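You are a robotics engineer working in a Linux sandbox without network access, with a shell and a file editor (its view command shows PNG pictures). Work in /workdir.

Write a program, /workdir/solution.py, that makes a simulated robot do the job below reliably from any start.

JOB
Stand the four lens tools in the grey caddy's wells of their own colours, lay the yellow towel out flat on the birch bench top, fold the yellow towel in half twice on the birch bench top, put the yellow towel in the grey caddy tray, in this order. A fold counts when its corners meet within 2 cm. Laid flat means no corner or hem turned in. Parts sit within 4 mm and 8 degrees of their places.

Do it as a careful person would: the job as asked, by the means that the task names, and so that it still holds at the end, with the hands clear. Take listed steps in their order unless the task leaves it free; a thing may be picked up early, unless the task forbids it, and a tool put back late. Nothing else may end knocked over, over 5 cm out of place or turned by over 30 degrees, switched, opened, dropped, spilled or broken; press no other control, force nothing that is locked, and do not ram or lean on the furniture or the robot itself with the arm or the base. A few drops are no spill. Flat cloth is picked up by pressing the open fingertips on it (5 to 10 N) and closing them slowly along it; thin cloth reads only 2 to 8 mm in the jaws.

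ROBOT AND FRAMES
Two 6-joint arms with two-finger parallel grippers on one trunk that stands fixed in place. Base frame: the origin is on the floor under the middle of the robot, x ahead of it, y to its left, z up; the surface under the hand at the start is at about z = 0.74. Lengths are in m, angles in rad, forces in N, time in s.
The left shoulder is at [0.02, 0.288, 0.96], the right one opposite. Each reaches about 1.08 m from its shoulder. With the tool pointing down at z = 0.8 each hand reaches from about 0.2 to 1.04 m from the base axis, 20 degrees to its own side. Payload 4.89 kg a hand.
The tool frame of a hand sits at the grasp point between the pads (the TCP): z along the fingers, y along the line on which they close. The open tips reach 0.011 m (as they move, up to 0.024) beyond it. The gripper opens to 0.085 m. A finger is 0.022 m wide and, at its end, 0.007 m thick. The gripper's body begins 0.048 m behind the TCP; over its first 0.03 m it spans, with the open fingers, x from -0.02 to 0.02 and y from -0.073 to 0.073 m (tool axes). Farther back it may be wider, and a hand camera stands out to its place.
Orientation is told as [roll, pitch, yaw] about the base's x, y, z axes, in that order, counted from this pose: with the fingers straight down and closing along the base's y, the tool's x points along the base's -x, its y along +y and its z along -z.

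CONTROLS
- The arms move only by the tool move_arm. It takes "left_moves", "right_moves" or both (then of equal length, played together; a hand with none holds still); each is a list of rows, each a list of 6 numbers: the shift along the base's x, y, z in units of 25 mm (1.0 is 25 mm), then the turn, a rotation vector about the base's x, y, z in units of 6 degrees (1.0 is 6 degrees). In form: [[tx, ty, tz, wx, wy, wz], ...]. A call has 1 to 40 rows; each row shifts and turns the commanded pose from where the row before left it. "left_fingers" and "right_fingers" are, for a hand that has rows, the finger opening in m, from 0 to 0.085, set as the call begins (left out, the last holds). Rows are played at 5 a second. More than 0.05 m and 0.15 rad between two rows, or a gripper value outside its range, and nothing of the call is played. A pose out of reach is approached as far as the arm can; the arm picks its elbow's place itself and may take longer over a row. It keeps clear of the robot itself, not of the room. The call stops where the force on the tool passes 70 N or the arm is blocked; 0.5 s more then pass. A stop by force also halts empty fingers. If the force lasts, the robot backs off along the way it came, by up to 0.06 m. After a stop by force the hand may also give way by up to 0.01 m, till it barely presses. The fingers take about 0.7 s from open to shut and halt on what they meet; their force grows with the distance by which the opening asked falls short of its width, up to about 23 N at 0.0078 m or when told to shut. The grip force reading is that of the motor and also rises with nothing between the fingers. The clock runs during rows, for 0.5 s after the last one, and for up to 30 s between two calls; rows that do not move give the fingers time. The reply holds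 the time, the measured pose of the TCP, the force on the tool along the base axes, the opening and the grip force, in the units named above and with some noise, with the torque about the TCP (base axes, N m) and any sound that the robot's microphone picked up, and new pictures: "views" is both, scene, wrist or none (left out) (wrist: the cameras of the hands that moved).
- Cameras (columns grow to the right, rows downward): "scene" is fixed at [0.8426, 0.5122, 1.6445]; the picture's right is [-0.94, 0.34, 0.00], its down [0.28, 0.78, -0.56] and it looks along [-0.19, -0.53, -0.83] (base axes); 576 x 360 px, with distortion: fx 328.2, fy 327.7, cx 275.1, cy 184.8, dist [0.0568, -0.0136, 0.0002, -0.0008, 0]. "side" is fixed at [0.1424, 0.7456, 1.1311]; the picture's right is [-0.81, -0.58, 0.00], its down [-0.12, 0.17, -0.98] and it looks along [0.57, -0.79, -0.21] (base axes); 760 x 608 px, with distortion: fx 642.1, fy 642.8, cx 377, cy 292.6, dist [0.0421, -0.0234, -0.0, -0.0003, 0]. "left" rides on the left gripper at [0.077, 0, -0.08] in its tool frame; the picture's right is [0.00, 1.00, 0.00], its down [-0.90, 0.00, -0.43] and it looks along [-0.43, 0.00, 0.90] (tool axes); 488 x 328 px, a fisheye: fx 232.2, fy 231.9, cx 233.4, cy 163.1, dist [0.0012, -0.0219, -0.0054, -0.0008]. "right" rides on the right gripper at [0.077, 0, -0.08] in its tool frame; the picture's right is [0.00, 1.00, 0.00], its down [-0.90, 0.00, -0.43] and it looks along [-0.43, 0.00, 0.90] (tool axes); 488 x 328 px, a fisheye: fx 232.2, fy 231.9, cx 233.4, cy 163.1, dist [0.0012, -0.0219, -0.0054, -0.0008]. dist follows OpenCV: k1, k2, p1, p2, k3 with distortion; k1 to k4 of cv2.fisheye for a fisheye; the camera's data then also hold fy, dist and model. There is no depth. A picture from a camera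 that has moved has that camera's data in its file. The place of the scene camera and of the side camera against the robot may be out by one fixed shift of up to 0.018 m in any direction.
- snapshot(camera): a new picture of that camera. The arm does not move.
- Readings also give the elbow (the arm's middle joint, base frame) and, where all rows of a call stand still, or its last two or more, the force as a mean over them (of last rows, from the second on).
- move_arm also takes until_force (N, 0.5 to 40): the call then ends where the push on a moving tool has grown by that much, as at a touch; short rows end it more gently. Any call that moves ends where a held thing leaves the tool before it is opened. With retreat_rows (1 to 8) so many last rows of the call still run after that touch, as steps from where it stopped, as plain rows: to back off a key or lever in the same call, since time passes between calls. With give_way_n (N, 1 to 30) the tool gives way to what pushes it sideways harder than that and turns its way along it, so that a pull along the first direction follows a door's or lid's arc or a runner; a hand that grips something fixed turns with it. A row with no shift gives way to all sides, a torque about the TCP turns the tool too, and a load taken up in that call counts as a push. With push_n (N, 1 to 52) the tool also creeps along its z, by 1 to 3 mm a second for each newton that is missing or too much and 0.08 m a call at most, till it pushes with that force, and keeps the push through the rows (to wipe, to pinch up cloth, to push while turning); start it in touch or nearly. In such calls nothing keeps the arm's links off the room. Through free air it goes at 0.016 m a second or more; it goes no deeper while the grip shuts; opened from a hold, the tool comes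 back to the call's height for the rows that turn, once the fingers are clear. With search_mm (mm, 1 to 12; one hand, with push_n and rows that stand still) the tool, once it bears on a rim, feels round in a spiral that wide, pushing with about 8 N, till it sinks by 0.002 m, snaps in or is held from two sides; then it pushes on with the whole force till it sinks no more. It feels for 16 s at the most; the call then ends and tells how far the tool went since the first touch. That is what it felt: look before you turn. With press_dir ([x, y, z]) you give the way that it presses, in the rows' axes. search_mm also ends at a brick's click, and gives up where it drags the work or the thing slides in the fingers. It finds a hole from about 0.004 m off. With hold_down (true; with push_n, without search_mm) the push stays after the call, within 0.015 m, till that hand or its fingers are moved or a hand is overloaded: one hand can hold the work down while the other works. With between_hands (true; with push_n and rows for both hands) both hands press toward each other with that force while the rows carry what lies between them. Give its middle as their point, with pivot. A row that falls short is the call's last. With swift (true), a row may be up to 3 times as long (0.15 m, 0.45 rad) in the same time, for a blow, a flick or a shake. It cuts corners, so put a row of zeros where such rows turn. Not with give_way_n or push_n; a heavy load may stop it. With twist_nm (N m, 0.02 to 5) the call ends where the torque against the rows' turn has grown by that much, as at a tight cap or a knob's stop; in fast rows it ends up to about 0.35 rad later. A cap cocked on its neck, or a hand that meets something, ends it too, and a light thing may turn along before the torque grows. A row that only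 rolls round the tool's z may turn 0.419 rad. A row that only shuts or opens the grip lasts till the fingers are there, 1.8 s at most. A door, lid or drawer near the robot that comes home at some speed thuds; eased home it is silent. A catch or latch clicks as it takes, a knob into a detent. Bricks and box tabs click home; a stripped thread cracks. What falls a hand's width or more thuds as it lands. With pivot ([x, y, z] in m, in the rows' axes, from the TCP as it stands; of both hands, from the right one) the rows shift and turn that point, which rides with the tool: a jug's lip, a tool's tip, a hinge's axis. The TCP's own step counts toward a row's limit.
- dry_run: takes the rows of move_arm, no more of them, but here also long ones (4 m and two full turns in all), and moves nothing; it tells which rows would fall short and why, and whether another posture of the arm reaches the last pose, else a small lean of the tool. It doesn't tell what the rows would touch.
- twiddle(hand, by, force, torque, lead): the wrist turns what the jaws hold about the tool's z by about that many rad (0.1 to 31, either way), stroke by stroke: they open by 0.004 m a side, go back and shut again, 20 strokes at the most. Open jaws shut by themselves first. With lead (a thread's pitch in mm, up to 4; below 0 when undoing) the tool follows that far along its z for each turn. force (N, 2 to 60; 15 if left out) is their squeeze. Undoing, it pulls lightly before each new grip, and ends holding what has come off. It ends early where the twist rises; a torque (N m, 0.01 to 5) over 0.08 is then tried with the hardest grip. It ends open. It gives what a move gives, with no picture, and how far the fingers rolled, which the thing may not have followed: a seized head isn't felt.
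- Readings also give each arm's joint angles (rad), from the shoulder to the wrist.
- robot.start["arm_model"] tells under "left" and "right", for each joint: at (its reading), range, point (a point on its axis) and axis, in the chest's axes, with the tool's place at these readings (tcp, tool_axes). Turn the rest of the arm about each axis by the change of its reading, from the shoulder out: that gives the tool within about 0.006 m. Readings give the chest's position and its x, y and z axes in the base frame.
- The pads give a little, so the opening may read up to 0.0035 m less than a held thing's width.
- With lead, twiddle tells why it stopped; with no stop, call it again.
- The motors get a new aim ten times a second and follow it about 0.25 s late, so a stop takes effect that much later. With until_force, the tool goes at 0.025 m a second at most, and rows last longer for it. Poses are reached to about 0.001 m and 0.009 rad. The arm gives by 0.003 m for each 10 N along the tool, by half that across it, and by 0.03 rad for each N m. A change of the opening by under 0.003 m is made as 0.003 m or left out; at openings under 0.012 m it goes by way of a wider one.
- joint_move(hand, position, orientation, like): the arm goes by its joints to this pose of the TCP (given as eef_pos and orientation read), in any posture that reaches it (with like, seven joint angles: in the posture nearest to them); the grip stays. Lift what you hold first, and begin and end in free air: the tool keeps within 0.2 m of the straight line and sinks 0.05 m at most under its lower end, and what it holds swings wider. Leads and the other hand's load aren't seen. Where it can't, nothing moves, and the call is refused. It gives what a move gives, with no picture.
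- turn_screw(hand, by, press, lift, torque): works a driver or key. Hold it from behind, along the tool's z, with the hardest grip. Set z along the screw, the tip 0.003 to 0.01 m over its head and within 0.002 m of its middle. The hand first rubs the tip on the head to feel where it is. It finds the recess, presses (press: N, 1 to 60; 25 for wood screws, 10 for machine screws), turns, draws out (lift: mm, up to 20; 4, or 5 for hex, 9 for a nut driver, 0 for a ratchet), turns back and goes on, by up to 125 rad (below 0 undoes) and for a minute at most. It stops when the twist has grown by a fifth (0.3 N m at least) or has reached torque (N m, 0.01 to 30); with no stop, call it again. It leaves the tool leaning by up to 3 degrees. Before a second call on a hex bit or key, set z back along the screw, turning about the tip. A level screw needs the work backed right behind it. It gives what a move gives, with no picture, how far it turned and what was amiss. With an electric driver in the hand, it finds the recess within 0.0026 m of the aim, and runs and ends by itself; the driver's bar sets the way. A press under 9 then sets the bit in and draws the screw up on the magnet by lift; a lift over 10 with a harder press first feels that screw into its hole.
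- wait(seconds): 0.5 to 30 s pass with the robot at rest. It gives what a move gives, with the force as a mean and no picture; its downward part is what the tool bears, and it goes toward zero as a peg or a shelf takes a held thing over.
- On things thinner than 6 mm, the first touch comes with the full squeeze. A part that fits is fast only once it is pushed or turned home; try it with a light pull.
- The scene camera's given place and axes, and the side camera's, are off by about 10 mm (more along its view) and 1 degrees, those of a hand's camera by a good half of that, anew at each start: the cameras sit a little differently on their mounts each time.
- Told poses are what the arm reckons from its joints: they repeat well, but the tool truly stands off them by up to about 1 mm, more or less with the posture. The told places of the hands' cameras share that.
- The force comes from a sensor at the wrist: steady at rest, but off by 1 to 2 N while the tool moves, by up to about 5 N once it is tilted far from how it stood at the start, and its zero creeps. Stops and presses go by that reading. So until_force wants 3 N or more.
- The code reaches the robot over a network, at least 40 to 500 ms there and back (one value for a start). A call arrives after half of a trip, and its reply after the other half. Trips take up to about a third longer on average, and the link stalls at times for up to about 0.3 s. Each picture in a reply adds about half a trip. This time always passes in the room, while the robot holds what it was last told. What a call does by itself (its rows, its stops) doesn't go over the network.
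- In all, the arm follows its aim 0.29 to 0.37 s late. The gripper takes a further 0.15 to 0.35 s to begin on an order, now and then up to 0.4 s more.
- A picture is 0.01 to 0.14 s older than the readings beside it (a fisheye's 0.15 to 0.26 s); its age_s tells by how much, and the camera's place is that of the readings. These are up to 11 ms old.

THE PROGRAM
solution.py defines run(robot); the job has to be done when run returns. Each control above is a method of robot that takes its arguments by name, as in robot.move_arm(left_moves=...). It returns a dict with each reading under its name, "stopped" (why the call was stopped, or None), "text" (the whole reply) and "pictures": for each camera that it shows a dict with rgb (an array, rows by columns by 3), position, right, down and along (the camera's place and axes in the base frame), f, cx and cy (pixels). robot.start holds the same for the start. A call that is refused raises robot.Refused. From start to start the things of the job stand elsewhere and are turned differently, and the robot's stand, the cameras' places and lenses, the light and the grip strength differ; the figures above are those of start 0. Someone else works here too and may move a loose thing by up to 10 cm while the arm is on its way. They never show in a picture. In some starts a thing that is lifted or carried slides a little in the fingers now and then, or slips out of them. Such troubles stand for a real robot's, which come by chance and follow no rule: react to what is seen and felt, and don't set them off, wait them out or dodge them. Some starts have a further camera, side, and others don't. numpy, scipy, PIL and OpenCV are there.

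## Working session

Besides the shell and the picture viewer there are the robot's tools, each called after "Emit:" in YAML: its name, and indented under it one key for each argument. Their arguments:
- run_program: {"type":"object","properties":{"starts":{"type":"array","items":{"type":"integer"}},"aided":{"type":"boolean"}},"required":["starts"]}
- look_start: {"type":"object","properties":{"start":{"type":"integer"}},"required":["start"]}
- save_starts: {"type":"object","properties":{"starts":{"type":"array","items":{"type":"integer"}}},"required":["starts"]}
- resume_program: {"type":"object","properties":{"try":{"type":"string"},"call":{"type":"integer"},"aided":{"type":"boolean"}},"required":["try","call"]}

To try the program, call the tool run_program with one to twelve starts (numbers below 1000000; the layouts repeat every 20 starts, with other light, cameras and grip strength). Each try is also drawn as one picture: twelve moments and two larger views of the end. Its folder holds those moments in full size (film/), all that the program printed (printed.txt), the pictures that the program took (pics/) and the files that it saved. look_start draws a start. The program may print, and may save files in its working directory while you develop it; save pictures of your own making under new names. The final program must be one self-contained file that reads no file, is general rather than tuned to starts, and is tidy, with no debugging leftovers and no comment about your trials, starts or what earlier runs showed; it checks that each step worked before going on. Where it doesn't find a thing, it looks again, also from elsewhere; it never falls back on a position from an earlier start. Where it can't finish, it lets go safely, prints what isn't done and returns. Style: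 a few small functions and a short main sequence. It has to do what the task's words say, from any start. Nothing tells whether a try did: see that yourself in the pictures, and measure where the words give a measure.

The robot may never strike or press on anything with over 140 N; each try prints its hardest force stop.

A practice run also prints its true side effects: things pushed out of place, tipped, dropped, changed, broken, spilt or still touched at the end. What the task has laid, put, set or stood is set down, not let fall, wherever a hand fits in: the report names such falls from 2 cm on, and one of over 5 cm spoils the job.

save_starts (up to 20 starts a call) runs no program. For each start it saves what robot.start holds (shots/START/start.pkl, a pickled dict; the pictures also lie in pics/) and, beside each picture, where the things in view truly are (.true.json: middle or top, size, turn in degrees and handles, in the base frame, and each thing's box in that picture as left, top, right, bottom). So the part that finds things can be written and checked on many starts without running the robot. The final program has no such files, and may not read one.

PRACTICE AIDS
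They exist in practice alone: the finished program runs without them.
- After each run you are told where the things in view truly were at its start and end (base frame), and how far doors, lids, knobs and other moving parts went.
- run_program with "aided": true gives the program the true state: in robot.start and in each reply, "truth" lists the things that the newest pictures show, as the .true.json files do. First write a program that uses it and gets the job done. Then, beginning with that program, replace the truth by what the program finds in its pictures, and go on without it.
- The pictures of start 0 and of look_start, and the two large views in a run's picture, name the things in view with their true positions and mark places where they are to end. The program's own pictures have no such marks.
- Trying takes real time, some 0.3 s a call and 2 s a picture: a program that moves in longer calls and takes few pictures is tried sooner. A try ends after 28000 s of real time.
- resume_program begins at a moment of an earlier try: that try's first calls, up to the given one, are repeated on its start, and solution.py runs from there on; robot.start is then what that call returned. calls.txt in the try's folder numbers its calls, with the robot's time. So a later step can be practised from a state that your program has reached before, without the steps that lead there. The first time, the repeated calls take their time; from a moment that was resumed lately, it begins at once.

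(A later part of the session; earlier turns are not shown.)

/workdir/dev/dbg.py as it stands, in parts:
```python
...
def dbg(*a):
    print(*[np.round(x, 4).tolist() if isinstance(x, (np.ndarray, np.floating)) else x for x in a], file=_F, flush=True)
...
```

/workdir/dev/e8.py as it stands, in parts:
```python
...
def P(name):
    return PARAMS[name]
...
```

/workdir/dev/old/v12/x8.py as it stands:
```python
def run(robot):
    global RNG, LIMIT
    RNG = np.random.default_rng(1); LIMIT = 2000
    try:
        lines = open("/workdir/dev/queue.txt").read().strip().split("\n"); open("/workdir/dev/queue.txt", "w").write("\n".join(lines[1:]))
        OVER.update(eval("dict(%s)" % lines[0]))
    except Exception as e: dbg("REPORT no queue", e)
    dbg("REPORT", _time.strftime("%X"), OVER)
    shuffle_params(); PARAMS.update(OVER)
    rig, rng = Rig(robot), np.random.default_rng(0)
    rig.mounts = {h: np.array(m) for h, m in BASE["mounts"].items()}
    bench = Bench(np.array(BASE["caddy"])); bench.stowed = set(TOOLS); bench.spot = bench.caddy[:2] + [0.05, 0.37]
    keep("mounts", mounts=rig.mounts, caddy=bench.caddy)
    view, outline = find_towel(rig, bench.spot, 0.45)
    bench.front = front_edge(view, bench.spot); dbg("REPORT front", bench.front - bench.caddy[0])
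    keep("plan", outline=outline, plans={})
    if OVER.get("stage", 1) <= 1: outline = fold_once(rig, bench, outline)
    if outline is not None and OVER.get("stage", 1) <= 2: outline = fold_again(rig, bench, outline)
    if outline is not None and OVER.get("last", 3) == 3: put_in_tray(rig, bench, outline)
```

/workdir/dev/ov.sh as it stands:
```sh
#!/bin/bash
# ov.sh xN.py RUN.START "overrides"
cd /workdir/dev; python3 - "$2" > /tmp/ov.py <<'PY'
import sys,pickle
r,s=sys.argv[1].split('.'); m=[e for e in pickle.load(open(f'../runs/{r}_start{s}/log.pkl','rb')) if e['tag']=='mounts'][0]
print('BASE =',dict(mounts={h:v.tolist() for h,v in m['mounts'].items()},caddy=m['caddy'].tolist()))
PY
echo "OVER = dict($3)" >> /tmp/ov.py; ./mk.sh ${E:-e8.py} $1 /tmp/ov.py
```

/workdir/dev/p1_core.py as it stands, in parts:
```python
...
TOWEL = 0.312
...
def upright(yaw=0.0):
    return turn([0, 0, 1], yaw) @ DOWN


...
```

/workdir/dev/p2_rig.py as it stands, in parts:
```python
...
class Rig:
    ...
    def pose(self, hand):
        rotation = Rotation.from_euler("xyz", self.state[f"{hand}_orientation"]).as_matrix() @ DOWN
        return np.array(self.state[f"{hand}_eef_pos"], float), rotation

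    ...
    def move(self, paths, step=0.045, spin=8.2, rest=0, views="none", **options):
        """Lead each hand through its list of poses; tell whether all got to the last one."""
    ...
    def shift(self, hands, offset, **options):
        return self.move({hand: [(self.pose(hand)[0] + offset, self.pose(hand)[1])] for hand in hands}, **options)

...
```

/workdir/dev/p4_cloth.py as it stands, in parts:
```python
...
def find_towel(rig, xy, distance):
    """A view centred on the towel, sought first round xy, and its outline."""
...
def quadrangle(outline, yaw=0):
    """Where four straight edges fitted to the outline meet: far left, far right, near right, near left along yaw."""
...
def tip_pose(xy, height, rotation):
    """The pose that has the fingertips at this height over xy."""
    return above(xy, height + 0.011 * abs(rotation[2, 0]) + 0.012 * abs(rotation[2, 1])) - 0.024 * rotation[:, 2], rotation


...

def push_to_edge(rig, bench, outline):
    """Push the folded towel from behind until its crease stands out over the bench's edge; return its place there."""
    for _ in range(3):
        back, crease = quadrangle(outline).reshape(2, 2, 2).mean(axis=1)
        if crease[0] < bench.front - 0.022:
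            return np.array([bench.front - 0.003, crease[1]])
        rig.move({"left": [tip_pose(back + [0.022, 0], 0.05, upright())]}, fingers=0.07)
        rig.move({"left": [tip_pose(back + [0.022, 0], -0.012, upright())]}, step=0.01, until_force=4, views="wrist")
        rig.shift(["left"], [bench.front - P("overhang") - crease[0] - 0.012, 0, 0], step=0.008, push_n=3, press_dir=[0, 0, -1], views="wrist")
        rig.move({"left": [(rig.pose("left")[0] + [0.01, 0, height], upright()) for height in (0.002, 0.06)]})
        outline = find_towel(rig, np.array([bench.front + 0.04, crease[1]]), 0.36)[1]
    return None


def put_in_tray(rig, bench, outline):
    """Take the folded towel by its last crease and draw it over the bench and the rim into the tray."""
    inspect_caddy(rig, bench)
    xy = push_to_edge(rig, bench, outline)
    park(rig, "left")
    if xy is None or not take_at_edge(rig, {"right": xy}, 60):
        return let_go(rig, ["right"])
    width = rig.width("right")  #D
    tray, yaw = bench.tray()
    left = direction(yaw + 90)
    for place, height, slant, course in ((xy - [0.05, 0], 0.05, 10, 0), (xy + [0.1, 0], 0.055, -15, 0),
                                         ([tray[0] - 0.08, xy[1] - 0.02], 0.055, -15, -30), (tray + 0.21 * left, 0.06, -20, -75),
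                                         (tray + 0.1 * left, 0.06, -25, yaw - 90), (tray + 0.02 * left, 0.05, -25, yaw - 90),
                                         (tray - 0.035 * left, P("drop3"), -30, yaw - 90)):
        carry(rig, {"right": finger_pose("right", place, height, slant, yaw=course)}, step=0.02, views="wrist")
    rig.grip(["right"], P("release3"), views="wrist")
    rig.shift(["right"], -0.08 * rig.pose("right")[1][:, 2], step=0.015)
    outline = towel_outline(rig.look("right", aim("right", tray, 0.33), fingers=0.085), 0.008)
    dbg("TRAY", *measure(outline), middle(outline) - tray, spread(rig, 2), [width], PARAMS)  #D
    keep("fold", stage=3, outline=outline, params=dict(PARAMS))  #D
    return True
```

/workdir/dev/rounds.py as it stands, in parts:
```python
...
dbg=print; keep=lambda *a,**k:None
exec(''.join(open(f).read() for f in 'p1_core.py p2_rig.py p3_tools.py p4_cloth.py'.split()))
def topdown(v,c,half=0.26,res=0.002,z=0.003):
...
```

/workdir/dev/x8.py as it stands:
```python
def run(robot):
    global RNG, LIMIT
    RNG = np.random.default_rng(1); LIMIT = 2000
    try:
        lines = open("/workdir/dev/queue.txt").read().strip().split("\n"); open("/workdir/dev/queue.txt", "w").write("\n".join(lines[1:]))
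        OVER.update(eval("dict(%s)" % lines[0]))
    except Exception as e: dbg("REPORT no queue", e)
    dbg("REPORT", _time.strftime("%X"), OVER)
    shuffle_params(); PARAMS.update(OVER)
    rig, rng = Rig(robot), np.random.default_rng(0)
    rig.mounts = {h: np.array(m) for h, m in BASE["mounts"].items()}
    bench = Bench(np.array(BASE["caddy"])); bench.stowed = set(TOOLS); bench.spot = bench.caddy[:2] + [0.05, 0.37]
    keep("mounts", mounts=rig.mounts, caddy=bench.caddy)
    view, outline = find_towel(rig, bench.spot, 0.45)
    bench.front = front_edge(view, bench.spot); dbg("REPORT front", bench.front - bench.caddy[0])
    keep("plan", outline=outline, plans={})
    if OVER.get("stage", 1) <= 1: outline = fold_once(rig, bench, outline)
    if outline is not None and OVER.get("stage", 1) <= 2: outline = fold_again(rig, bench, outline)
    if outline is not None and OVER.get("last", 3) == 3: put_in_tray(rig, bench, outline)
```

```bash
cd /workdir/dev; cat p3_tools.py; cat dbg.py 2>/dev/null | head -80
```

```text
# ---------------------------------------------------------------- caddy

def well_place(caddy, colour):
    """The caddy is (x, y, angle): the middle of its row of wells and the direction toward its tray."""
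    return caddy[:2] + TOOLS[colour].well_offset * np.array([-np.sin(caddy[2]), np.cos(caddy[2])])


class Bench:
    """What was last seen on the bench: the caddy, the tools in and out of it, and the free work spot."""

    def __init__(self, caddy):
        self.caddy, self.stowed, self.loose = caddy, set(), {}
        self.spot, self.front = caddy[:2] + [0.055, 0.34], None

    def places(self, but=None):
        return {colour: self.loose.get(colour, well_place(self.caddy, colour)) for colour in TOOLS if colour != but}

    def tray(self):
        angle = np.degrees(self.caddy[2])
        return self.caddy[:2] + TRAY_OFFSET * direction(angle), angle


def see_well(view, colour, xy, span):
    radius = TOOLS[colour].well_radius
    return locate(view, colour, [(1000 * WELL_FLOOR, radius), (1000 * WELL_RIM, radius)], xy, span)


def foot_height(view, colour, xy, expected):
    """The height of the foot of a tool upright over xy, from where its colour ends; nan if it does not show."""
    top, radius = np.array(TOOLS[colour].profile[TOOLS[colour].coloured - 1]) / 1000
    heights = expected + np.arange(0.036, -0.046, -0.001)
    line = np.array([above(xy + radius * unit(view.place[:2] - xy), height + top) for height in heights])
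    steps = np.correlate(sample(view.mask(colour), view.project(line)), np.r_[np.full(25, -1 / 25), np.full(7, 1 / 7)])
    return heights[24 + steps.argmax()] if steps.max() > 0.6 else np.nan


def match_caddy(view):
    """The caddy's pose from at least three coloured patches spaced like its wells."""
    blobs = {colour: view.blobs(colour, 0.018) for colour in TOOLS}
    best, best_score = None, 2.0
    for a, b in itertools.combinations(TOOLS, 2):
        apart = TOOLS[b].well_offset - TOOLS[a].well_offset
        for p, q in itertools.product(blobs[a], blobs[b]):
            if abs(np.linalg.norm(q - p) / abs(apart) - 1) < 0.15:
                along = unit((q - p) / apart)
                caddy = np.r_[p - TOOLS[a].well_offset * along, np.arctan2(-along[0], along[1])]
                misses = [min([np.linalg.norm(xy - well_place(caddy, c)) for xy in blobs[c]] + [1]) for c in TOOLS]
                score = sum(max(0, 1 - miss / 0.015) for miss in misses)
                if score > best_score:
                    best, best_score = caddy, score
    return best


def find_caddy(rig, *first):
    for xy in (*first, (0.68, -0.25), (0.78, -0.3), (0.6, -0.1), (0.6, -0.45), (0.75, -0.05), (0.5, -0.25)):
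        caddy = match_caddy(rig.look("right", leaned("right", above(xy, 0.24), upright())))
        if caddy is not None:
            return caddy
    raise GiveUp("the caddy was not found")


def calibrate(rig, hand, caddy, stations):
    """Fit the hand camera's mount and the caddy's pose to views of the empty wells; tell if they agree."""
    pictures = [rig.look(hand, leaned(hand, above(caddy[:2] + offset, height), upright(yaw))).picture
                for offset, height, yaw in stations]

    def misfit(x):
        views = [View(picture, x[:6]) for picture in pictures]
        errors = [views[i].project(above(well_place(x[6:], colour), 0.016)) - pixel for i, colour, pixel in seen]
        return np.r_[np.ravel(errors), 20 * x[:3], 30 * x[3:6], (1 if hand == "right" else 1000) * (x[6:] - caddy)]

    fit = np.r_[rig.mounts[hand], caddy]
    for span in (0.028, 0.004):
        seen = []
        for (i, picture), colour in itertools.product(enumerate(pictures), TOOLS):
            view = View(picture, fit[:6])
            xy, share = see_well(view, colour, well_place(fit[6:], colour), span)
            if share > 0.7:
                seen.append((i, colour, view.project(above(xy, 0.016))))
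        fit = least_squares(misfit, fit, loss="soft_l1" if span > 0.01 else "cauchy", f_scale=0.5, x_scale=0.01).x
    dbg("calibrated", hand, len(seen), fit, np.median(abs(misfit(fit)[:-9])), abs(misfit(fit)[:-9]).max())  #D
    if len({i for i, _, _ in seen}) < len(stations) or np.median(abs(misfit(fit))) > 0.5:
        return None
    rig.mounts[hand] = fit[:6]
    return fit[6:]


def survey(rig):
    """Find the caddy and calibrate both hand cameras on its wells."""
    for _ in range(4):
        caddy = calibrate(rig, "right", find_caddy(rig), [((0.06, 0), 0.14, 0), ((0, 0.02), 0.16, -70),
                                                          ((0.05, 0), 0.25, 0), ((0, -0.02), 0.16, 80)])
        if caddy is not None:
            park(rig, "right")
            agreed = calibrate(rig, "left", caddy, [((0.06, 0.14), 0.22, 0), ((0.02, 0.1), 0.15, -45),
                                                    ((0.02, 0.08), 0.16, -100)])
            park(rig, "left")
            if agreed is not None:
                return Bench(caddy)
    raise GiveUp("the caddy's wells were not seen clearly")


def inspect_caddy(rig, bench):
    """Look again where the caddy stands and which tools are down in their wells."""
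    rough = find_caddy(rig, bench.caddy[:2] + [0.06, 0])
    view = rig.look("right", (above(rough[:2] - [0.1, 0], 0.17), turn([0, 1, 0], -38) @ upright()))
    seen = {colour: see_well(view, colour, well_place(rough, colour), 0.02)[0] for colour in TOOLS}
    fit = least_squares(lambda caddy: np.ravel([well_place(caddy, c) - xy for c, xy in seen.items()]), rough,
                        loss="soft_l1", f_scale=0.0005).x
    dbg("inspect", rough - bench.caddy, fit - bench.caddy)  #D
    bench.caddy = fit
    feet = {colour: foot_height(view, colour, well_place(fit, colour), 0.008) for colour in TOOLS}
    dbg("   feet", np.array(list(feet.values())))  #D
    bench.stowed = {colour for colour, foot in feet.items() if -0.005 < foot < WELL_RIM / 2}


def park(rig, hand):
    here, rotation = rig.pose(hand)
    path = [leaned(hand, above(here, TRAVEL), rotation)] if here[2] < TABLE + TRAVEL - 0.01 else []
    rig.move({hand: path + [(above([0.5, 0.48 * SIDE[hand]], 0.27), upright())]})


# ---------------------------------------------------------------- lens tools

@functools.cache
def hand_points(opening):
    """Points on the fingers, the gripper's body and the camera, in the tool frame."""
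    half = opening / 2
    boxes = [((-0.011, 0.011), (half, half + 0.009), (0.0, 0.024)), ((-0.011, 0.011), (half, half + 0.015), (-0.02, 0.0)),
             ((-0.018, 0.018), (half, half + 0.032), (-0.05, -0.02)), ((-0.02, 0.02), (0, 0.068), (-0.078, -0.048)),
             ((-0.055, 0.1), (0, 0.02), (-0.1, -0.072)), ((-0.04, 0.04), (0, 0.045), (-0.12, -0.078))]
    points = np.vstack([list(itertools.product(*[np.linspace(a, b, int((b - a) / 0.008) + 2) for a, b in box]))
                        for box in boxes])
    return np.vstack([points, points * [1, -1, 1]])


def clearance(points, places):
    """The least distance from any of the points to the tools standing at these places."""
    least = 0.1
    for colour, xy in places.items():
        profile = np.array(TOOLS[colour].profile) / 1000 + [WELL_FLOOR, 0]
        heights = points[:, 2] - TABLE
        aside = np.linalg.norm(points[:, :2] - xy, axis=1) - np.interp(heights, *profile.T)
        least = min(least, np.hypot(np.maximum(aside, 0), np.maximum(heights - profile[-1, 0], 0)).min())
    return least


def free_yaw(position, opening, others, liked):
    """The turn of the hand, near the one liked, that keeps it clear of the other tools on its way down."""
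    points = hand_points(opening)
    return max(range(-105, 121, 15), key=lambda yaw: min(
        clearance(points @ upright(yaw).T + position, others), 0.012) - 0.00002 * abs(yaw - liked))


def see_tool(view, colour, xy, span):
    tool = TOOLS[colour]
    return locate(view, colour, tool.profile, xy, span, tool.profile[:tool.coloured])


def spot_tool(view, colour, caddy):
    """The best sighting of a tool anywhere but at its well: (place, share of its outline seen)."""
    well = view.hit(view.project(above(well_place(caddy, colour), 0.016)), 0.035)[0]
    sightings = [see_tool(view, colour, xy, 0.022) for xy in view.blobs(colour, 0.035) if np.linalg.norm(xy - well) > 0.02]
    sightings = [s for s in sightings if np.linalg.norm(s[0] - well_place(caddy, colour)) > 0.025]
    return max(sightings, key=lambda s: s[1], default=(None, 0))


def find_tools(rig, bench):
    """Look round the caddy for the tools that are not in it."""
    best = {colour: (None, 0.15) for colour in TOOLS if colour not in bench.stowed}
    for i, offset in enumerate(((-0.1, -0.08), (-0.1, 0.12), (-0.1, 0.3), (-0.08, -0.2), (0.08, -0.05), (0.08, 0.2))):
        view = rig.look("right", leaned("right", above(bench.caddy[:2] + offset, 0.2), upright()))
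        best = {colour: max(best[colour], spot_tool(view, colour, bench.caddy), key=lambda s: s[1]) for colour in best}
        if i > 0 and all(share > 0.4 for _, share in best.values()):
            break
    dbg("tools", best)  #D
    bench.loose = {colour: xy for colour, (xy, _) in sorted(best.items(), key=lambda item: item[1][1] < 0.4) if xy is not None}


def anything_moved(view, bench):
    sightings = {colour: spot_tool(view, colour, bench.caddy) for colour in bench.loose}
    return any(share > 0.4 and np.linalg.norm(xy - bench.loose[c]) > 0.015 for c, (xy, share) in sightings.items())


def release_tool(rig, colour):
    rig.grip(["right"], TOOLS[colour].grip_width + 0.014)
    position, rotation = rig.pose("right")
    rig.move({"right": [(above(position, max(TRAVEL, position[2] - TABLE)), rotation)]})


def pick_tool(rig, bench, colour):
    """Take the tool from above; tell whether it is in the hand."""
    tool, xy = TOOLS[colour], bench.loose.pop(colour)
    opening = tool.grip_width + 0.016
    rotation = upright(free_yaw(above(xy, tool.grip_height), opening, bench.places(colour), 0))
    view = rig.look("right", (above(xy, TRAVEL - 0.015), rotation), fingers=opening)
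    xy, share = see_tool(view, colour, xy, 0.012)
    dbg("pick", colour, yaw_of(rotation), xy, share, anything_moved(view, bench))  #D
    if share < 0.17 or anything_moved(view, bench):
        return False
    rig.move({"right": [(above(xy, TRAVEL - 0.02), rotation)]})
    if rig.move({"right": [(above(xy, tool.grip_height), rotation)]}, step=0.005, until_force=6):
        rig.grip(["right"], 0.0, views="wrist")
        if 0.65 * tool.grip_width < rig.width("right") < tool.grip_width + 0.006:
            return True
    release_tool(rig, colour)
    return False


def carry_tool(rig, colour, goal, yaw, others):
    """Carry the tool over the others, with room for it to slide in the fingers; return the view from there."""
    tool, (here, rotation) = TOOLS[colour], rig.pose("right")
    rings = [(r / 1000 * np.cos(a), r / 1000 * np.sin(a), tool.grip_height - z / 1000 + slide)
             for z, r in tool.profile for a in np.arange(0, 6.28, 0.4) for slide in (0, 0.015, 0.03)]
    points = np.vstack([hand_points(tool.grip_width), rings])
    for height in tool.grip_height + np.arange(0.062, 0.16, 0.012):
        if all(clearance(points @ upright(angle).T + above(xy, height), others) > 0.006
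               for *xy, angle in np.linspace([*here[:2], yaw_of(rotation)], [*goal, yaw], 25)):
            break
    dbg("carry", colour, yaw, height - tool.grip_height)  #D
    rig.move({"right": [(above(here, height), rotation)]}, step=0.03)
    return rig.look("right", (above(goal, height), upright(yaw)), step=0.03)


def touch_down(rig, colour, xy):
    """Lower the held tool over xy until it touches; return the height of its foot."""
    here, rotation = rig.pose("right")
    rotation, grip_height = upright(yaw_of(rotation)), TOOLS[colour].grip_height
    rig.move({"right": [(above(place, here[2] - TABLE + 0.004), rotation) for place in (here, xy)]}, step=0.02)
    rig.move({"right": [(above(xy, grip_height - 0.003), rotation)]}, step=0.0045, until_force=4, views="wrist")
    expected = rig.pose("right")[0][2] - TABLE - grip_height
    seen = foot_height(rig.view("right"), colour, xy, expected)
    dbg("   touch", expected, seen)  #D
    return np.fmin(seen, expected)


def lower_into(rig, colour, well):
    """Lower the held tool into its well, feeling round for the opening where its foot meets the rim."""
    axes = rig.pose("right")[1][:2, :2]
    lattice = [0.0016 * np.array([i + j / 2, 0.87 * j]) for i in range(-4, 5) for j in range(-2, 3)]
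    for offset in sorted(lattice, key=lambda o: o[0] ** 2 + 2 * o[1] ** 2)[:23]:
        if not rig.holding("right"):
            return False
        if touch_down(rig, colour, well + axes @ offset) < WELL_RIM / 2:
            return True
    return False


def place_tool(rig, bench, colour):
    """Stand the held tool in its well, or else back where it was; tell whether it is in the well."""
    (origin, rotation), well = rig.pose("right"), well_place(bench.caddy, colour)
    tool, others = TOOLS[colour], bench.places(colour)
    yaw = free_yaw(above(well, tool.grip_height + WELL_FLOOR), tool.grip_width + 0.014, others, yaw_of(rotation))
    xy, share = see_well(carry_tool(rig, colour, well + 0.035 * direction(yaw), yaw, others), colour, well, 0.012)
    dbg("   well", xy - well, share)  #D
    if share > 0.7 and lower_into(rig, colour, xy):
        bench.stowed.add(colour)
    elif rig.holding("right"):
        carry_tool(rig, colour, origin[:2], yaw_of(rotation), others)
        touch_down(rig, colour, origin[:2])
    release_tool(rig, colour)
    return colour in bench.stowed


def see_lying(view, colour, xy):
    """The middle of a tool lying near xy and the direction from its foot to its top, or None."""
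    tool = TOOLS[colour]
    length, radius = tool.profile[tool.coloured - 1][0] / 1000, tool.grip_width / 2
    count, labels = cv2.connectedComponents(colour_mask(view.rgb, colour))
    patches = [view.hit(np.argwhere(labels == label)[:, ::-1], radius) for label in range(1, count)]
    patch = max(patches, key=lambda p: (np.linalg.norm(p - xy, axis=1) < 0.04).sum(), default=np.zeros((1, 2)))
    centre, size, angle = cv2.minAreaRect(patch.astype(np.float32))
    if max(size) < 0.8 * length or max(size) < 1.3 * min(size):
        return None

    def contrast(yaw):
        top = centre + np.outer(max(size) / 2 + np.linspace(0.003, 0.013, 6), direction(yaw))
        left, on, right = (sample(view.rgb, view.project(above(top + k * (radius + 0.006) * direction(yaw + 90), radius))) for k in (1, 0, -1))
        return min(abs(on - left).sum(), abs(on - right).sum())

    along = angle + 90 * (size[1] > size[0])
    return np.array(centre), max((along, along + 180), key=contrast)


def stand_up(rig, bench, colour):
    """If the tool lies on its side, take it with the hand leaning and stand it up; tell whether it lay."""
    lying = see_lying(rig.look("right", aim("right", bench.loose[colour], 0.28), fingers=0.085), colour, bench.loose[colour])
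    dbg("lying", colour, lying)  #D
    if lying is None:
        return False
    (xy, along), opening = lying, TOOLS[colour].grip_width + 0.016
    lean = 45 if abs(wrap(along)) < 100 else -35
    rotation = splayed(wrap(along + 180 * (lean < 0)), -lean)
    rig.move({"right": [tip_pose(xy, TRAVEL, rotation), tip_pose(xy, 0.06, rotation)]}, fingers=opening)
    rig.move({"right": [tip_pose(xy, -0.004, rotation)]}, step=0.005, until_force=5)
    rig.shift(["right"], [0, 0, 0.006])
    rig.grip(["right"], 0.0, views="wrist")
    if rig.holding("right"):
        points, others = hand_points(opening), bench.places(colour)
        rotation = max((splayed(yaw, np.copysign(90, lean) - lean) for yaw in range(-90, 91, 15)),
                       key=lambda r: min(clearance(points @ r.T + above(xy, 0.045), others), 0.03) - 0.005 * abs(r[0, 2]))
        rig.move({"right": [tip_pose(xy, 0.13, rig.pose("right")[1]), tip_pose(xy, 0.13, rotation), tip_pose(xy, 0.07, rotation)]}, step=0.025, views="wrist")
        rig.move({"right": [tip_pose(xy, 0.005, rotation)]}, step=0.004, until_force=3, views="wrist")
    release_tool(rig, colour)
    return True


def stow_tools(rig, bench):
    failures = collections.Counter()
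    for _ in range(10):
        find_tools(rig, bench)
        for colour in sorted(bench.loose, key=lambda colour: failures[colour]):
            fallen = failures[colour] and stand_up(rig, bench, colour)
            if fallen or not (pick_tool(rig, bench, colour) and place_tool(rig, bench, colour)):
                failures[colour] += 1
                break
        inspect_caddy(rig, bench)
        if len(bench.stowed) == len(TOOLS):
            return
    raise GiveUp("not in its well: " + ", ".join(TOOLS[c].name for c in TOOLS if c not in bench.stowed))


import pickle as _pickle, time as _time, traceback as _tb
_LOG = []
_F = open("dbg.txt", "w")
def dbg(*a):
    print(*[np.round(x, 4).tolist() if isinstance(x, (np.ndarray, np.floating)) else x for x in a], file=_F, flush=True)
def truth(st, name):
    return next((t for t in st.get("truth") or [] if t["name"] == name), None)
def keep(tag, **kw):
    if "plans" in kw: kw["plans"] = {h: p._asdict() for h, p in kw["plans"].items()}
    _LOG.append(dict(tag=tag, **kw))
class _Spy:
    def __init__(s, robot):
        s._r = robot; s.start = robot.start; s.Refused = robot.Refused; s.n = 0; s.t0 = _time.time(); s.truth = {}
        s._see(robot.start)
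    def _see(s, st):
        for t in st.get("truth") or []: s.truth[t["name"]] = t
    def __getattr__(s, name):
        def call(**kw):
            s.n += 1
            st = getattr(s._r, name)(**kw); s._see(st)
            if "t" in st:
                hs = [h for h in SIDE if h + "_moves" in kw]
                opts = {k: (round(v, 4) if isinstance(v, float) else v) for k, v in kw.items() if not k.endswith("_moves") and v != "none"}
                extra = [l[:110] for l in st["text"].split("\n") if not l.startswith(("left_", "right_", "chest", "t:")) and "allow a turn" not in l]
                dbg("#%d t=%.1f r=%.0f" % (s.n, st["t"], _time.time() - s.t0), len(kw.get(hs[0] + "_moves")) if hs else name, *["%s %s %s F%s w%.4f/%.0f" % (h[0].upper(), st[h + "_eef_pos"], np.degrees(st[h + "_orientation"]).round().astype(int).tolist(), st[h + "_ft_force"], st[h + "_gripper_width"], st[h + "_gripper_force"]) for h in hs], opts, *extra)
            if st.get("pictures"):
                _LOG.append(dict(tag="pic", n=s.n, st=st))
                t = truth(st, "yellow towel")
                if t and getattr(s, "last", None) != t["own_corners"]:
                    s.last = t["own_corners"]; dbg("      towel", t["own_corners"], t["top_z"], t["lies_open"])
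            return st
        return call
_run = run
def run(robot):
    try:
        _run(_Spy(robot))
    except Exception:
        dbg(_tb.format_exc()); raise
    finally:
        _pickle.dump(_LOG, open("log.pkl", "wb"))
```

```bash
cd /workdir/dev; python3 - <<'PY'
s=open('p4_cloth.py').read()
old=s[s.index("def push_to_edge"):s.index("def put_in_tray")]
new='''def push_to_edge(rig, bench, outline):
    """Push the folded towel from behind until its crease stands out over the bench's edge; return its place there."""
    goal = bench.front + TOWEL / 2 - P("overhang")
    for _ in range(3):
        back, crease = quadrangle(outline).reshape(2, 2, 2).mean(axis=1)
        dbg("REPORT push", back[0] - goal, crease[0] - bench.front)  #D
        if back[0] < goal + 0.012:
            return np.array([bench.front - 0.003, crease[1]])
        rig.move({"left": [tip_pose(back + [0.022, 0], 0.05, upright())]}, fingers=0.07)
        rig.move({"left": [tip_pose(back + [0.022, 0], -0.012, upright())]}, step=0.01, until_force=4, views="wrist")
        rig.shift(["left"], [goal - back[0] - 0.011, 0, 0], step=0.008, push_n=3, press_dir=[0, 0, -1], views="wrist")
        rig.move({"left": [(rig.pose("left")[0] + [0.01, 0, height], upright()) for height in (0.002, 0.06)]})
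        outline = find_towel(rig, np.array([bench.front + 0.04, crease[1]]), 0.36)[1]
    return None


'''
open('p4_cloth.py','w').write(s.replace(old,new))
PY
cat queue.txt; echo ---; ./ov.sh x8.py 021.8 "stage=3"; python3 mock.py 0.902 0.35 1 2>&1 | tail -15; ./ov.sh x8.py 021.8 "stage=3"; head -30 ../runs/040_start8/calls.txt; cat ../runs/040_start8/dbg.txt | cut -c1-220 | head -40
```

```text
---
done
1 1.6 s move_arm
2 3.7 s move_arm
3 7.0 s move_arm
4 10.1 s move_arm
5 13.4 s move_arm
6 18.3 s move_arm
7 21.1 s move_arm
8 23.6 s move_arm
9 26.3 s move_arm
10 31.8 s move_arm
11 33.6 s move_arm
12 36.1 s move_arm
13 38.8 s move_arm
14 40.9 s move_arm
15 43.1 s move_arm
16 44.8 s move_arm
17 48.1 s move_arm
18 49.2 s move_arm
19 50.7 s move_arm
20 52.2 s move_arm
21 53.8 s move_arm
22 55.5 s move_arm
23 57.5 s move_arm
24 59.8 s move_arm
25 62.2 s move_arm
26 65.3 s move_arm
27 66.4 s move_arm
28 68.0 s move_arm
29 69.5 s move_arm
30 71.1 s move_arm
REPORT 18:27:03 {'stage': 2}
#1 t=417.0 r=4 5 L [0.7904, 0.2185, 1.0982] [0, 9, 0] F[-0.6, 0.0, -0.1] w0.0853/0 R [0.6035, -0.2497, 1.0198] [0, 0, 0] F[0.4, -0.4, -0.2] w0.0853/0 {'views': 'wrist', 'left_fingers': 0.085, 'right_fingers': 0.085}
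      towel [[0.849, 0.22, 0.745], [0.841, 0.23, 0.742], [0.531, 0.227, 0.731], [0.538, 0.216, 0.729]] 0.764 0.51
#2 t=418.8 r=7 4 L [0.75, 0.1508, 1.0956] [0, 12, 0] F[-0.8, 0.1, -0.1] w0.0853/0 R [0.5445, -0.2501, 1.0203] [0, 0, 0] F[0.9, 0.3, -0.2] w0.0853/0 {'views': 'wrist', 'left_fingers': 0.085, 'right_fingers': 0.085}
REPORT front -0.1445
#3 t=423.5 r=13 18 L [0.5274, 0.2108, 0.74] [46, -11, -102] F[-1.0, 0.4, 0.4] w0.0753/0 R [0.5281, 0.0889, 0.74] [-46, -11, 101] F[0.2, 1.6, -0.4] w0.0753/0 {'views': 'wrist', 'left_fingers': 0.075, 'right_fingers': 0.07
#4 t=426.2 r=20 5 L [0.5729, 0.2117, 0.7408] [46, -11, -102] F[-0.9, 0.4, -0.1] w0.0753/0 R [0.5726, 0.0883, 0.7402] [-46, -11, 102] F[-0.5, 2.0, -1.8] w0.0753/0 {'views': 'both', 'until_force': 5}
      towel [[0.849, 0.22, 0.745], [0.841, 0.23, 0.742], [0.531, 0.227, 0.732], [0.538, 0.216, 0.729]] 0.764 0.51
#5 t=427.9 r=28 3 L [0.5609, 0.213, 0.7528] [46, -12, -101] F[-0.5, 0.5, 0.2] w0.0505/0 R [0.5598, 0.0868, 0.7535] [-46, -11, 101] F[0.7, 2.1, -1.3] w0.0505/0 {'views': 'wrist', 'left_fingers': 0.05, 'right_fingers': 0.0
      towel [[0.849, 0.22, 0.745], [0.841, 0.23, 0.742], [0.533, 0.225, 0.748], [0.54, 0.215, 0.743]] 0.764 0.5
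#6 t=429.5 r=35 3 L [0.5483, 0.2138, 0.7612] [46, -11, -102] F[-0.9, 0.2, -0.2] w0.0243/0 R [0.5488, 0.0856, 0.7611] [-46, -11, 101] F[0.9, 2.0, -1.1] w0.0243/0 {'views': 'wrist', 'left_fingers': 0.024, 'right_fingers': 
      towel [[0.849, 0.22, 0.745], [0.841, 0.23, 0.742], [0.544, 0.223, 0.765], [0.546, 0.22, 0.754]] 0.765 0.5
#7 t=431.5 r=42 5 L [0.5395, 0.2147, 0.764] [46, -11, -101] F[0.0, 0.1, 3.8] w0.0024/35 R [0.5395, 0.0866, 0.764] [-46, -12, 101] F[1.2, 2.1, 1.2] w0.0024/35 {'views': 'wrist', 'left_fingers': 0.0, 'right_fingers': 0.0}
      towel [[0.848, 0.221, 0.745], [0.84, 0.232, 0.742], [0.536, 0.226, 0.768], [0.542, 0.221, 0.761]] 0.768 0.5
#8 t=434.9 r=60 12 L [0.495, 0.2143, 0.8907] [15, -16, -94] F[-1.0, -0.6, -0.6] w0.0024/35 R [0.4947, 0.0853, 0.8909] [-15, -15, 94] F[1.3, 0.7, -1.2] w0.0024/35 {'views': 'wrist'}
      towel [[0.727, 0.223, 0.745], [0.718, 0.233, 0.742], [0.494, 0.225, 0.895], [0.495, 0.221, 0.887]] 0.895 0.38
   edge [0.006, 0.0] 0.3956725318374595
   edge [-0.0007, 0.0013] 0.39873156051699854
REPORT far [[0.7313, 0.2345], [0.7253, 0.0755]] [-0.1197, 0.0013] 0.1322 {'left': array([0.5556964 , 0.20766885]), 'right': array([0.5556964, 0.0923194])}
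#9 t=437.2 r=74 6 L [0.5708, 0.219, 0.8855] [0, -16, -90] F[-1.6, -0.4, -0.2] w0.0024/35 R [0.5656, 0.0897, 0.886] [0, -16, 90] F[0.6, 0.1, -1.4] w0.0024/35 {'views': 'wrist'}
      towel [[0.728, 0.223, 0.745], [0.72, 0.233, 0.742], [0.571, 0.23, 0.89], [0.57, 0.226, 0.882]] 0.89 0.29
#10 t=439.0 r=86 4 L [0.6216, 0.2186, 0.8586] [-10, -16, -87] F[-2.2, -0.1, 0.3] w0.0024/34 R [0.6158, 0.0917, 0.8579] [10, -15, 87] F[0.7, -0.4, -0.3] w0.0024/35 {'views': 'wrist'}
      towel [[0.729, 0.223, 0.745], [0.721, 0.233, 0.742], [0.623, 0.229, 0.862], [0.62, 0.225, 0.855]] 0.862 0.28
#11 t=440.7 r=98 4 L [0.6665, 0.2194, 0.8209] [-26, -15, -83] F[-2.6, 0.0, 0.8] w0.0024/35 R [0.6604, 0.091, 0.8205] [26, -15, 83] F[0.9, -0.6, -0.5] w0.0024/35 {'views': 'wrist'}
      towel [[0.729, 0.223, 0.745], [0.721, 0.233, 0.742], [0.668, 0.23, 0.824], [0.665, 0.226, 0.818]] 0.824 0.26
#12 t=442.4 r=111 3 L [0.6994, 0.2188, 0.7915] [-41, -12, -80] F[-3.1, 0.5, 1.0] w0.0024/35 R [0.6896, 0.0911, 0.7938] [31, -14, 82] F[1.0, -0.7, -0.3] w0.0024/35 {'views': 'wrist'}
      towel [[0.729, 0.223, 0.745], [0.721, 0.233, 0.742], [0.702, 0.23, 0.794], [0.697, 0.225, 0.79]] 0.795 0.25
#13 t=443.8 r=123 2 L [0.7142, 0.2188, 0.7778] [-46, -11, -78] F[-3.3, 1.1, 1.8] w0.0024/35 R [0.7036, 0.0907, 0.7819] [31, -14, 82] F[1.1, -1.3, -0.5] w0.0024/35 {'views': 'wrist'}
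      towel [[0.73, 0.222, 0.745], [0.726, 0.231, 0.743], [0.717, 0.23, 0.78], [0.712, 0.225, 0.776]] 0.783 0.25
#14 t=445.6 r=134 1 L [0.7143, 0.2188, 0.7774] [-46, -11, -78] F[-3.1, 1.1, 1.7] w0.0305/0 R [0.7036, 0.0908, 0.7816] [31, -14, 82] F[1.3, -1.5, -0.5] w0.0305/0 {'views': 'wrist', 'left_fingers': 0.03, 'right_fingers': 0
      towel [[0.73, 0.224, 0.745], [0.726, 0.232, 0.743], [0.726, 0.228, 0.769], [0.717, 0.223, 0.766]] 0.779 0.26
#15 t=447.3 r=142 4 L [0.7417, 0.2304, 0.8042] [-46, -12, -78] F[-3.4, 0.8, 1.4] w0.0305/0 R [0.7233, 0.0795, 0.8136] [31, -14, 82] F[1.3, -1.4, -0.3] w0.0305/0 {'views': 'wrist'}
      towel [[0.731, 0.225, 0.741], [0.726, 0.233, 0.741], [0.732, 0.233, 0.742], [0.719, 0.229, 0.745]] 0.761 0.26
#16 t=451.1 r=148 14 L [0.7046, 0.1546, 1.0461] [0, 12, 0] F[-0.5, 0.1, 0.3] w0.0853/0 R [0.4974, -0.2498, 1.0203] [0, 0, 0] F[0.7, 0.0, 0.4] w0.0853/0 {'views': 'wrist', 'left_fingers': 0.085, 'right_fingers': 0.085}
FOLD2 [0.1617, 0.161, 0.1602, 0.1583] [0.0026, 0.0028, 0.0039, 0.0036] ('TRUE', [6, 8, 9, 9, 13, 14], 0.761) [0] {'sweep': 0.2, 'wipe': 0.02, 'height': 0.004, 'release': 0.06, 'along': 0.025, 'inset': 0.012, 'opening': 0
#17 t=453.9 r=153 9 R [0.7636, -0.1514, 0.9801] [0, 0, 0] F[0.2, -0.4, 0.4] w0.0853/0 {'views': 'wrist'}
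#18 t=456.2 r=156 7 R [0.6032, -0.1512, 0.9098] [0, -38, 0] F[0.2, 1.1, -0.3] w0.0853/0 {'views': 'wrist'}
inspect [0.0006, -0.0001, 0.0153] [0.0013, 0.0005, 0.0138]
   feet [-0.0, -0.019, 0.002, 0.001]
#19 t=458.5 r=159 6 L [0.7541, 0.1554, 0.8136] [0, 0, 0] F[-0.4, -0.1, 0.4] w0.0705/0 {'left_fingers': 0.07}
```

Emit:
resume_program:
  try: "040_start8"
  call: 168
  aided: true

```text
start 8: the program ran to its end; ended at 510 s after 25 calls; force stops 0; side effects: none; picture: runs/041_start8/film.png
truly, at the start (base frame, m): blue spray bottle middle [0.616, -0.183, 0.787], turned 16.0 degrees; red blower middle [0.58, 0.147, 0.796], turned 15.0 degrees; green swab tube middle [0.636, -0.287, 0.78], turned -158.0 degrees; orange brush middle [0.598, -0.082, 0.781], turned -56.0 degrees; yellow towel middle [0.769, 0.212, 0.759], its own corners [[0.795, 0.225, 0.745], [0.88, 0.221, 0.757], [0.708, 0.121, 0.741], [0.648, 0.191, 0.741]], 26% lying open; birch bench top top [0.902, 0.35, 0.74], turned -90.0 degrees; grey caddy tray top [0.845, -0.15, 0.744], turned -90.0 degrees; grey caddy middle [0.817, -0.15, 0.753], turned -90.0 degrees; teal t-shirt middle [0.792, 0.563, 0.784], its own corners (two of the hem, then the upper outer ends) [[0.698, 0.555, 0.743], [0.802, 0.581, 0.742], [0.711, 0.434, 0.752], [0.723, 0.622, 0.741]], the middle of its top edge [0.902, 0.531, 0.745], 12% lying open
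truly, at the end (base frame, m): blue spray bottle middle [0.704, -0.067, 0.791], turned 16.0 degrees; red blower middle [0.705, -0.127, 0.8], turned -30.0 degrees; green swab tube middle [0.642, -0.171, 0.753], turned -147.0 degrees; orange brush middle [0.704, -0.237, 0.785], turned -63.0 degrees; yellow towel middle [0.847, -0.167, 0.748], its own corners [[0.916, -0.085, 0.748], [0.92, -0.086, 0.747], [0.92, -0.088, 0.746], [0.921, -0.1, 0.746]], 26% lying open; birch bench top top [0.902, 0.35, 0.74], turned -90.0 degrees; grey caddy tray top [0.845, -0.15, 0.744], turned -90.0 degrees; grey caddy middle [0.817, -0.15, 0.753], turned -90.0 degrees; teal t-shirt middle [0.792, 0.563, 0.784], its own corners (two of the hem, then the upper outer ends) [[0.698, 0.555, 0.743], [0.802, 0.581, 0.742], [0.711, 0.434, 0.752], [0.723, 0.622, 0.741]], the middle of its top edge [0.902, 0.531, 0.745], 12% lying open
```

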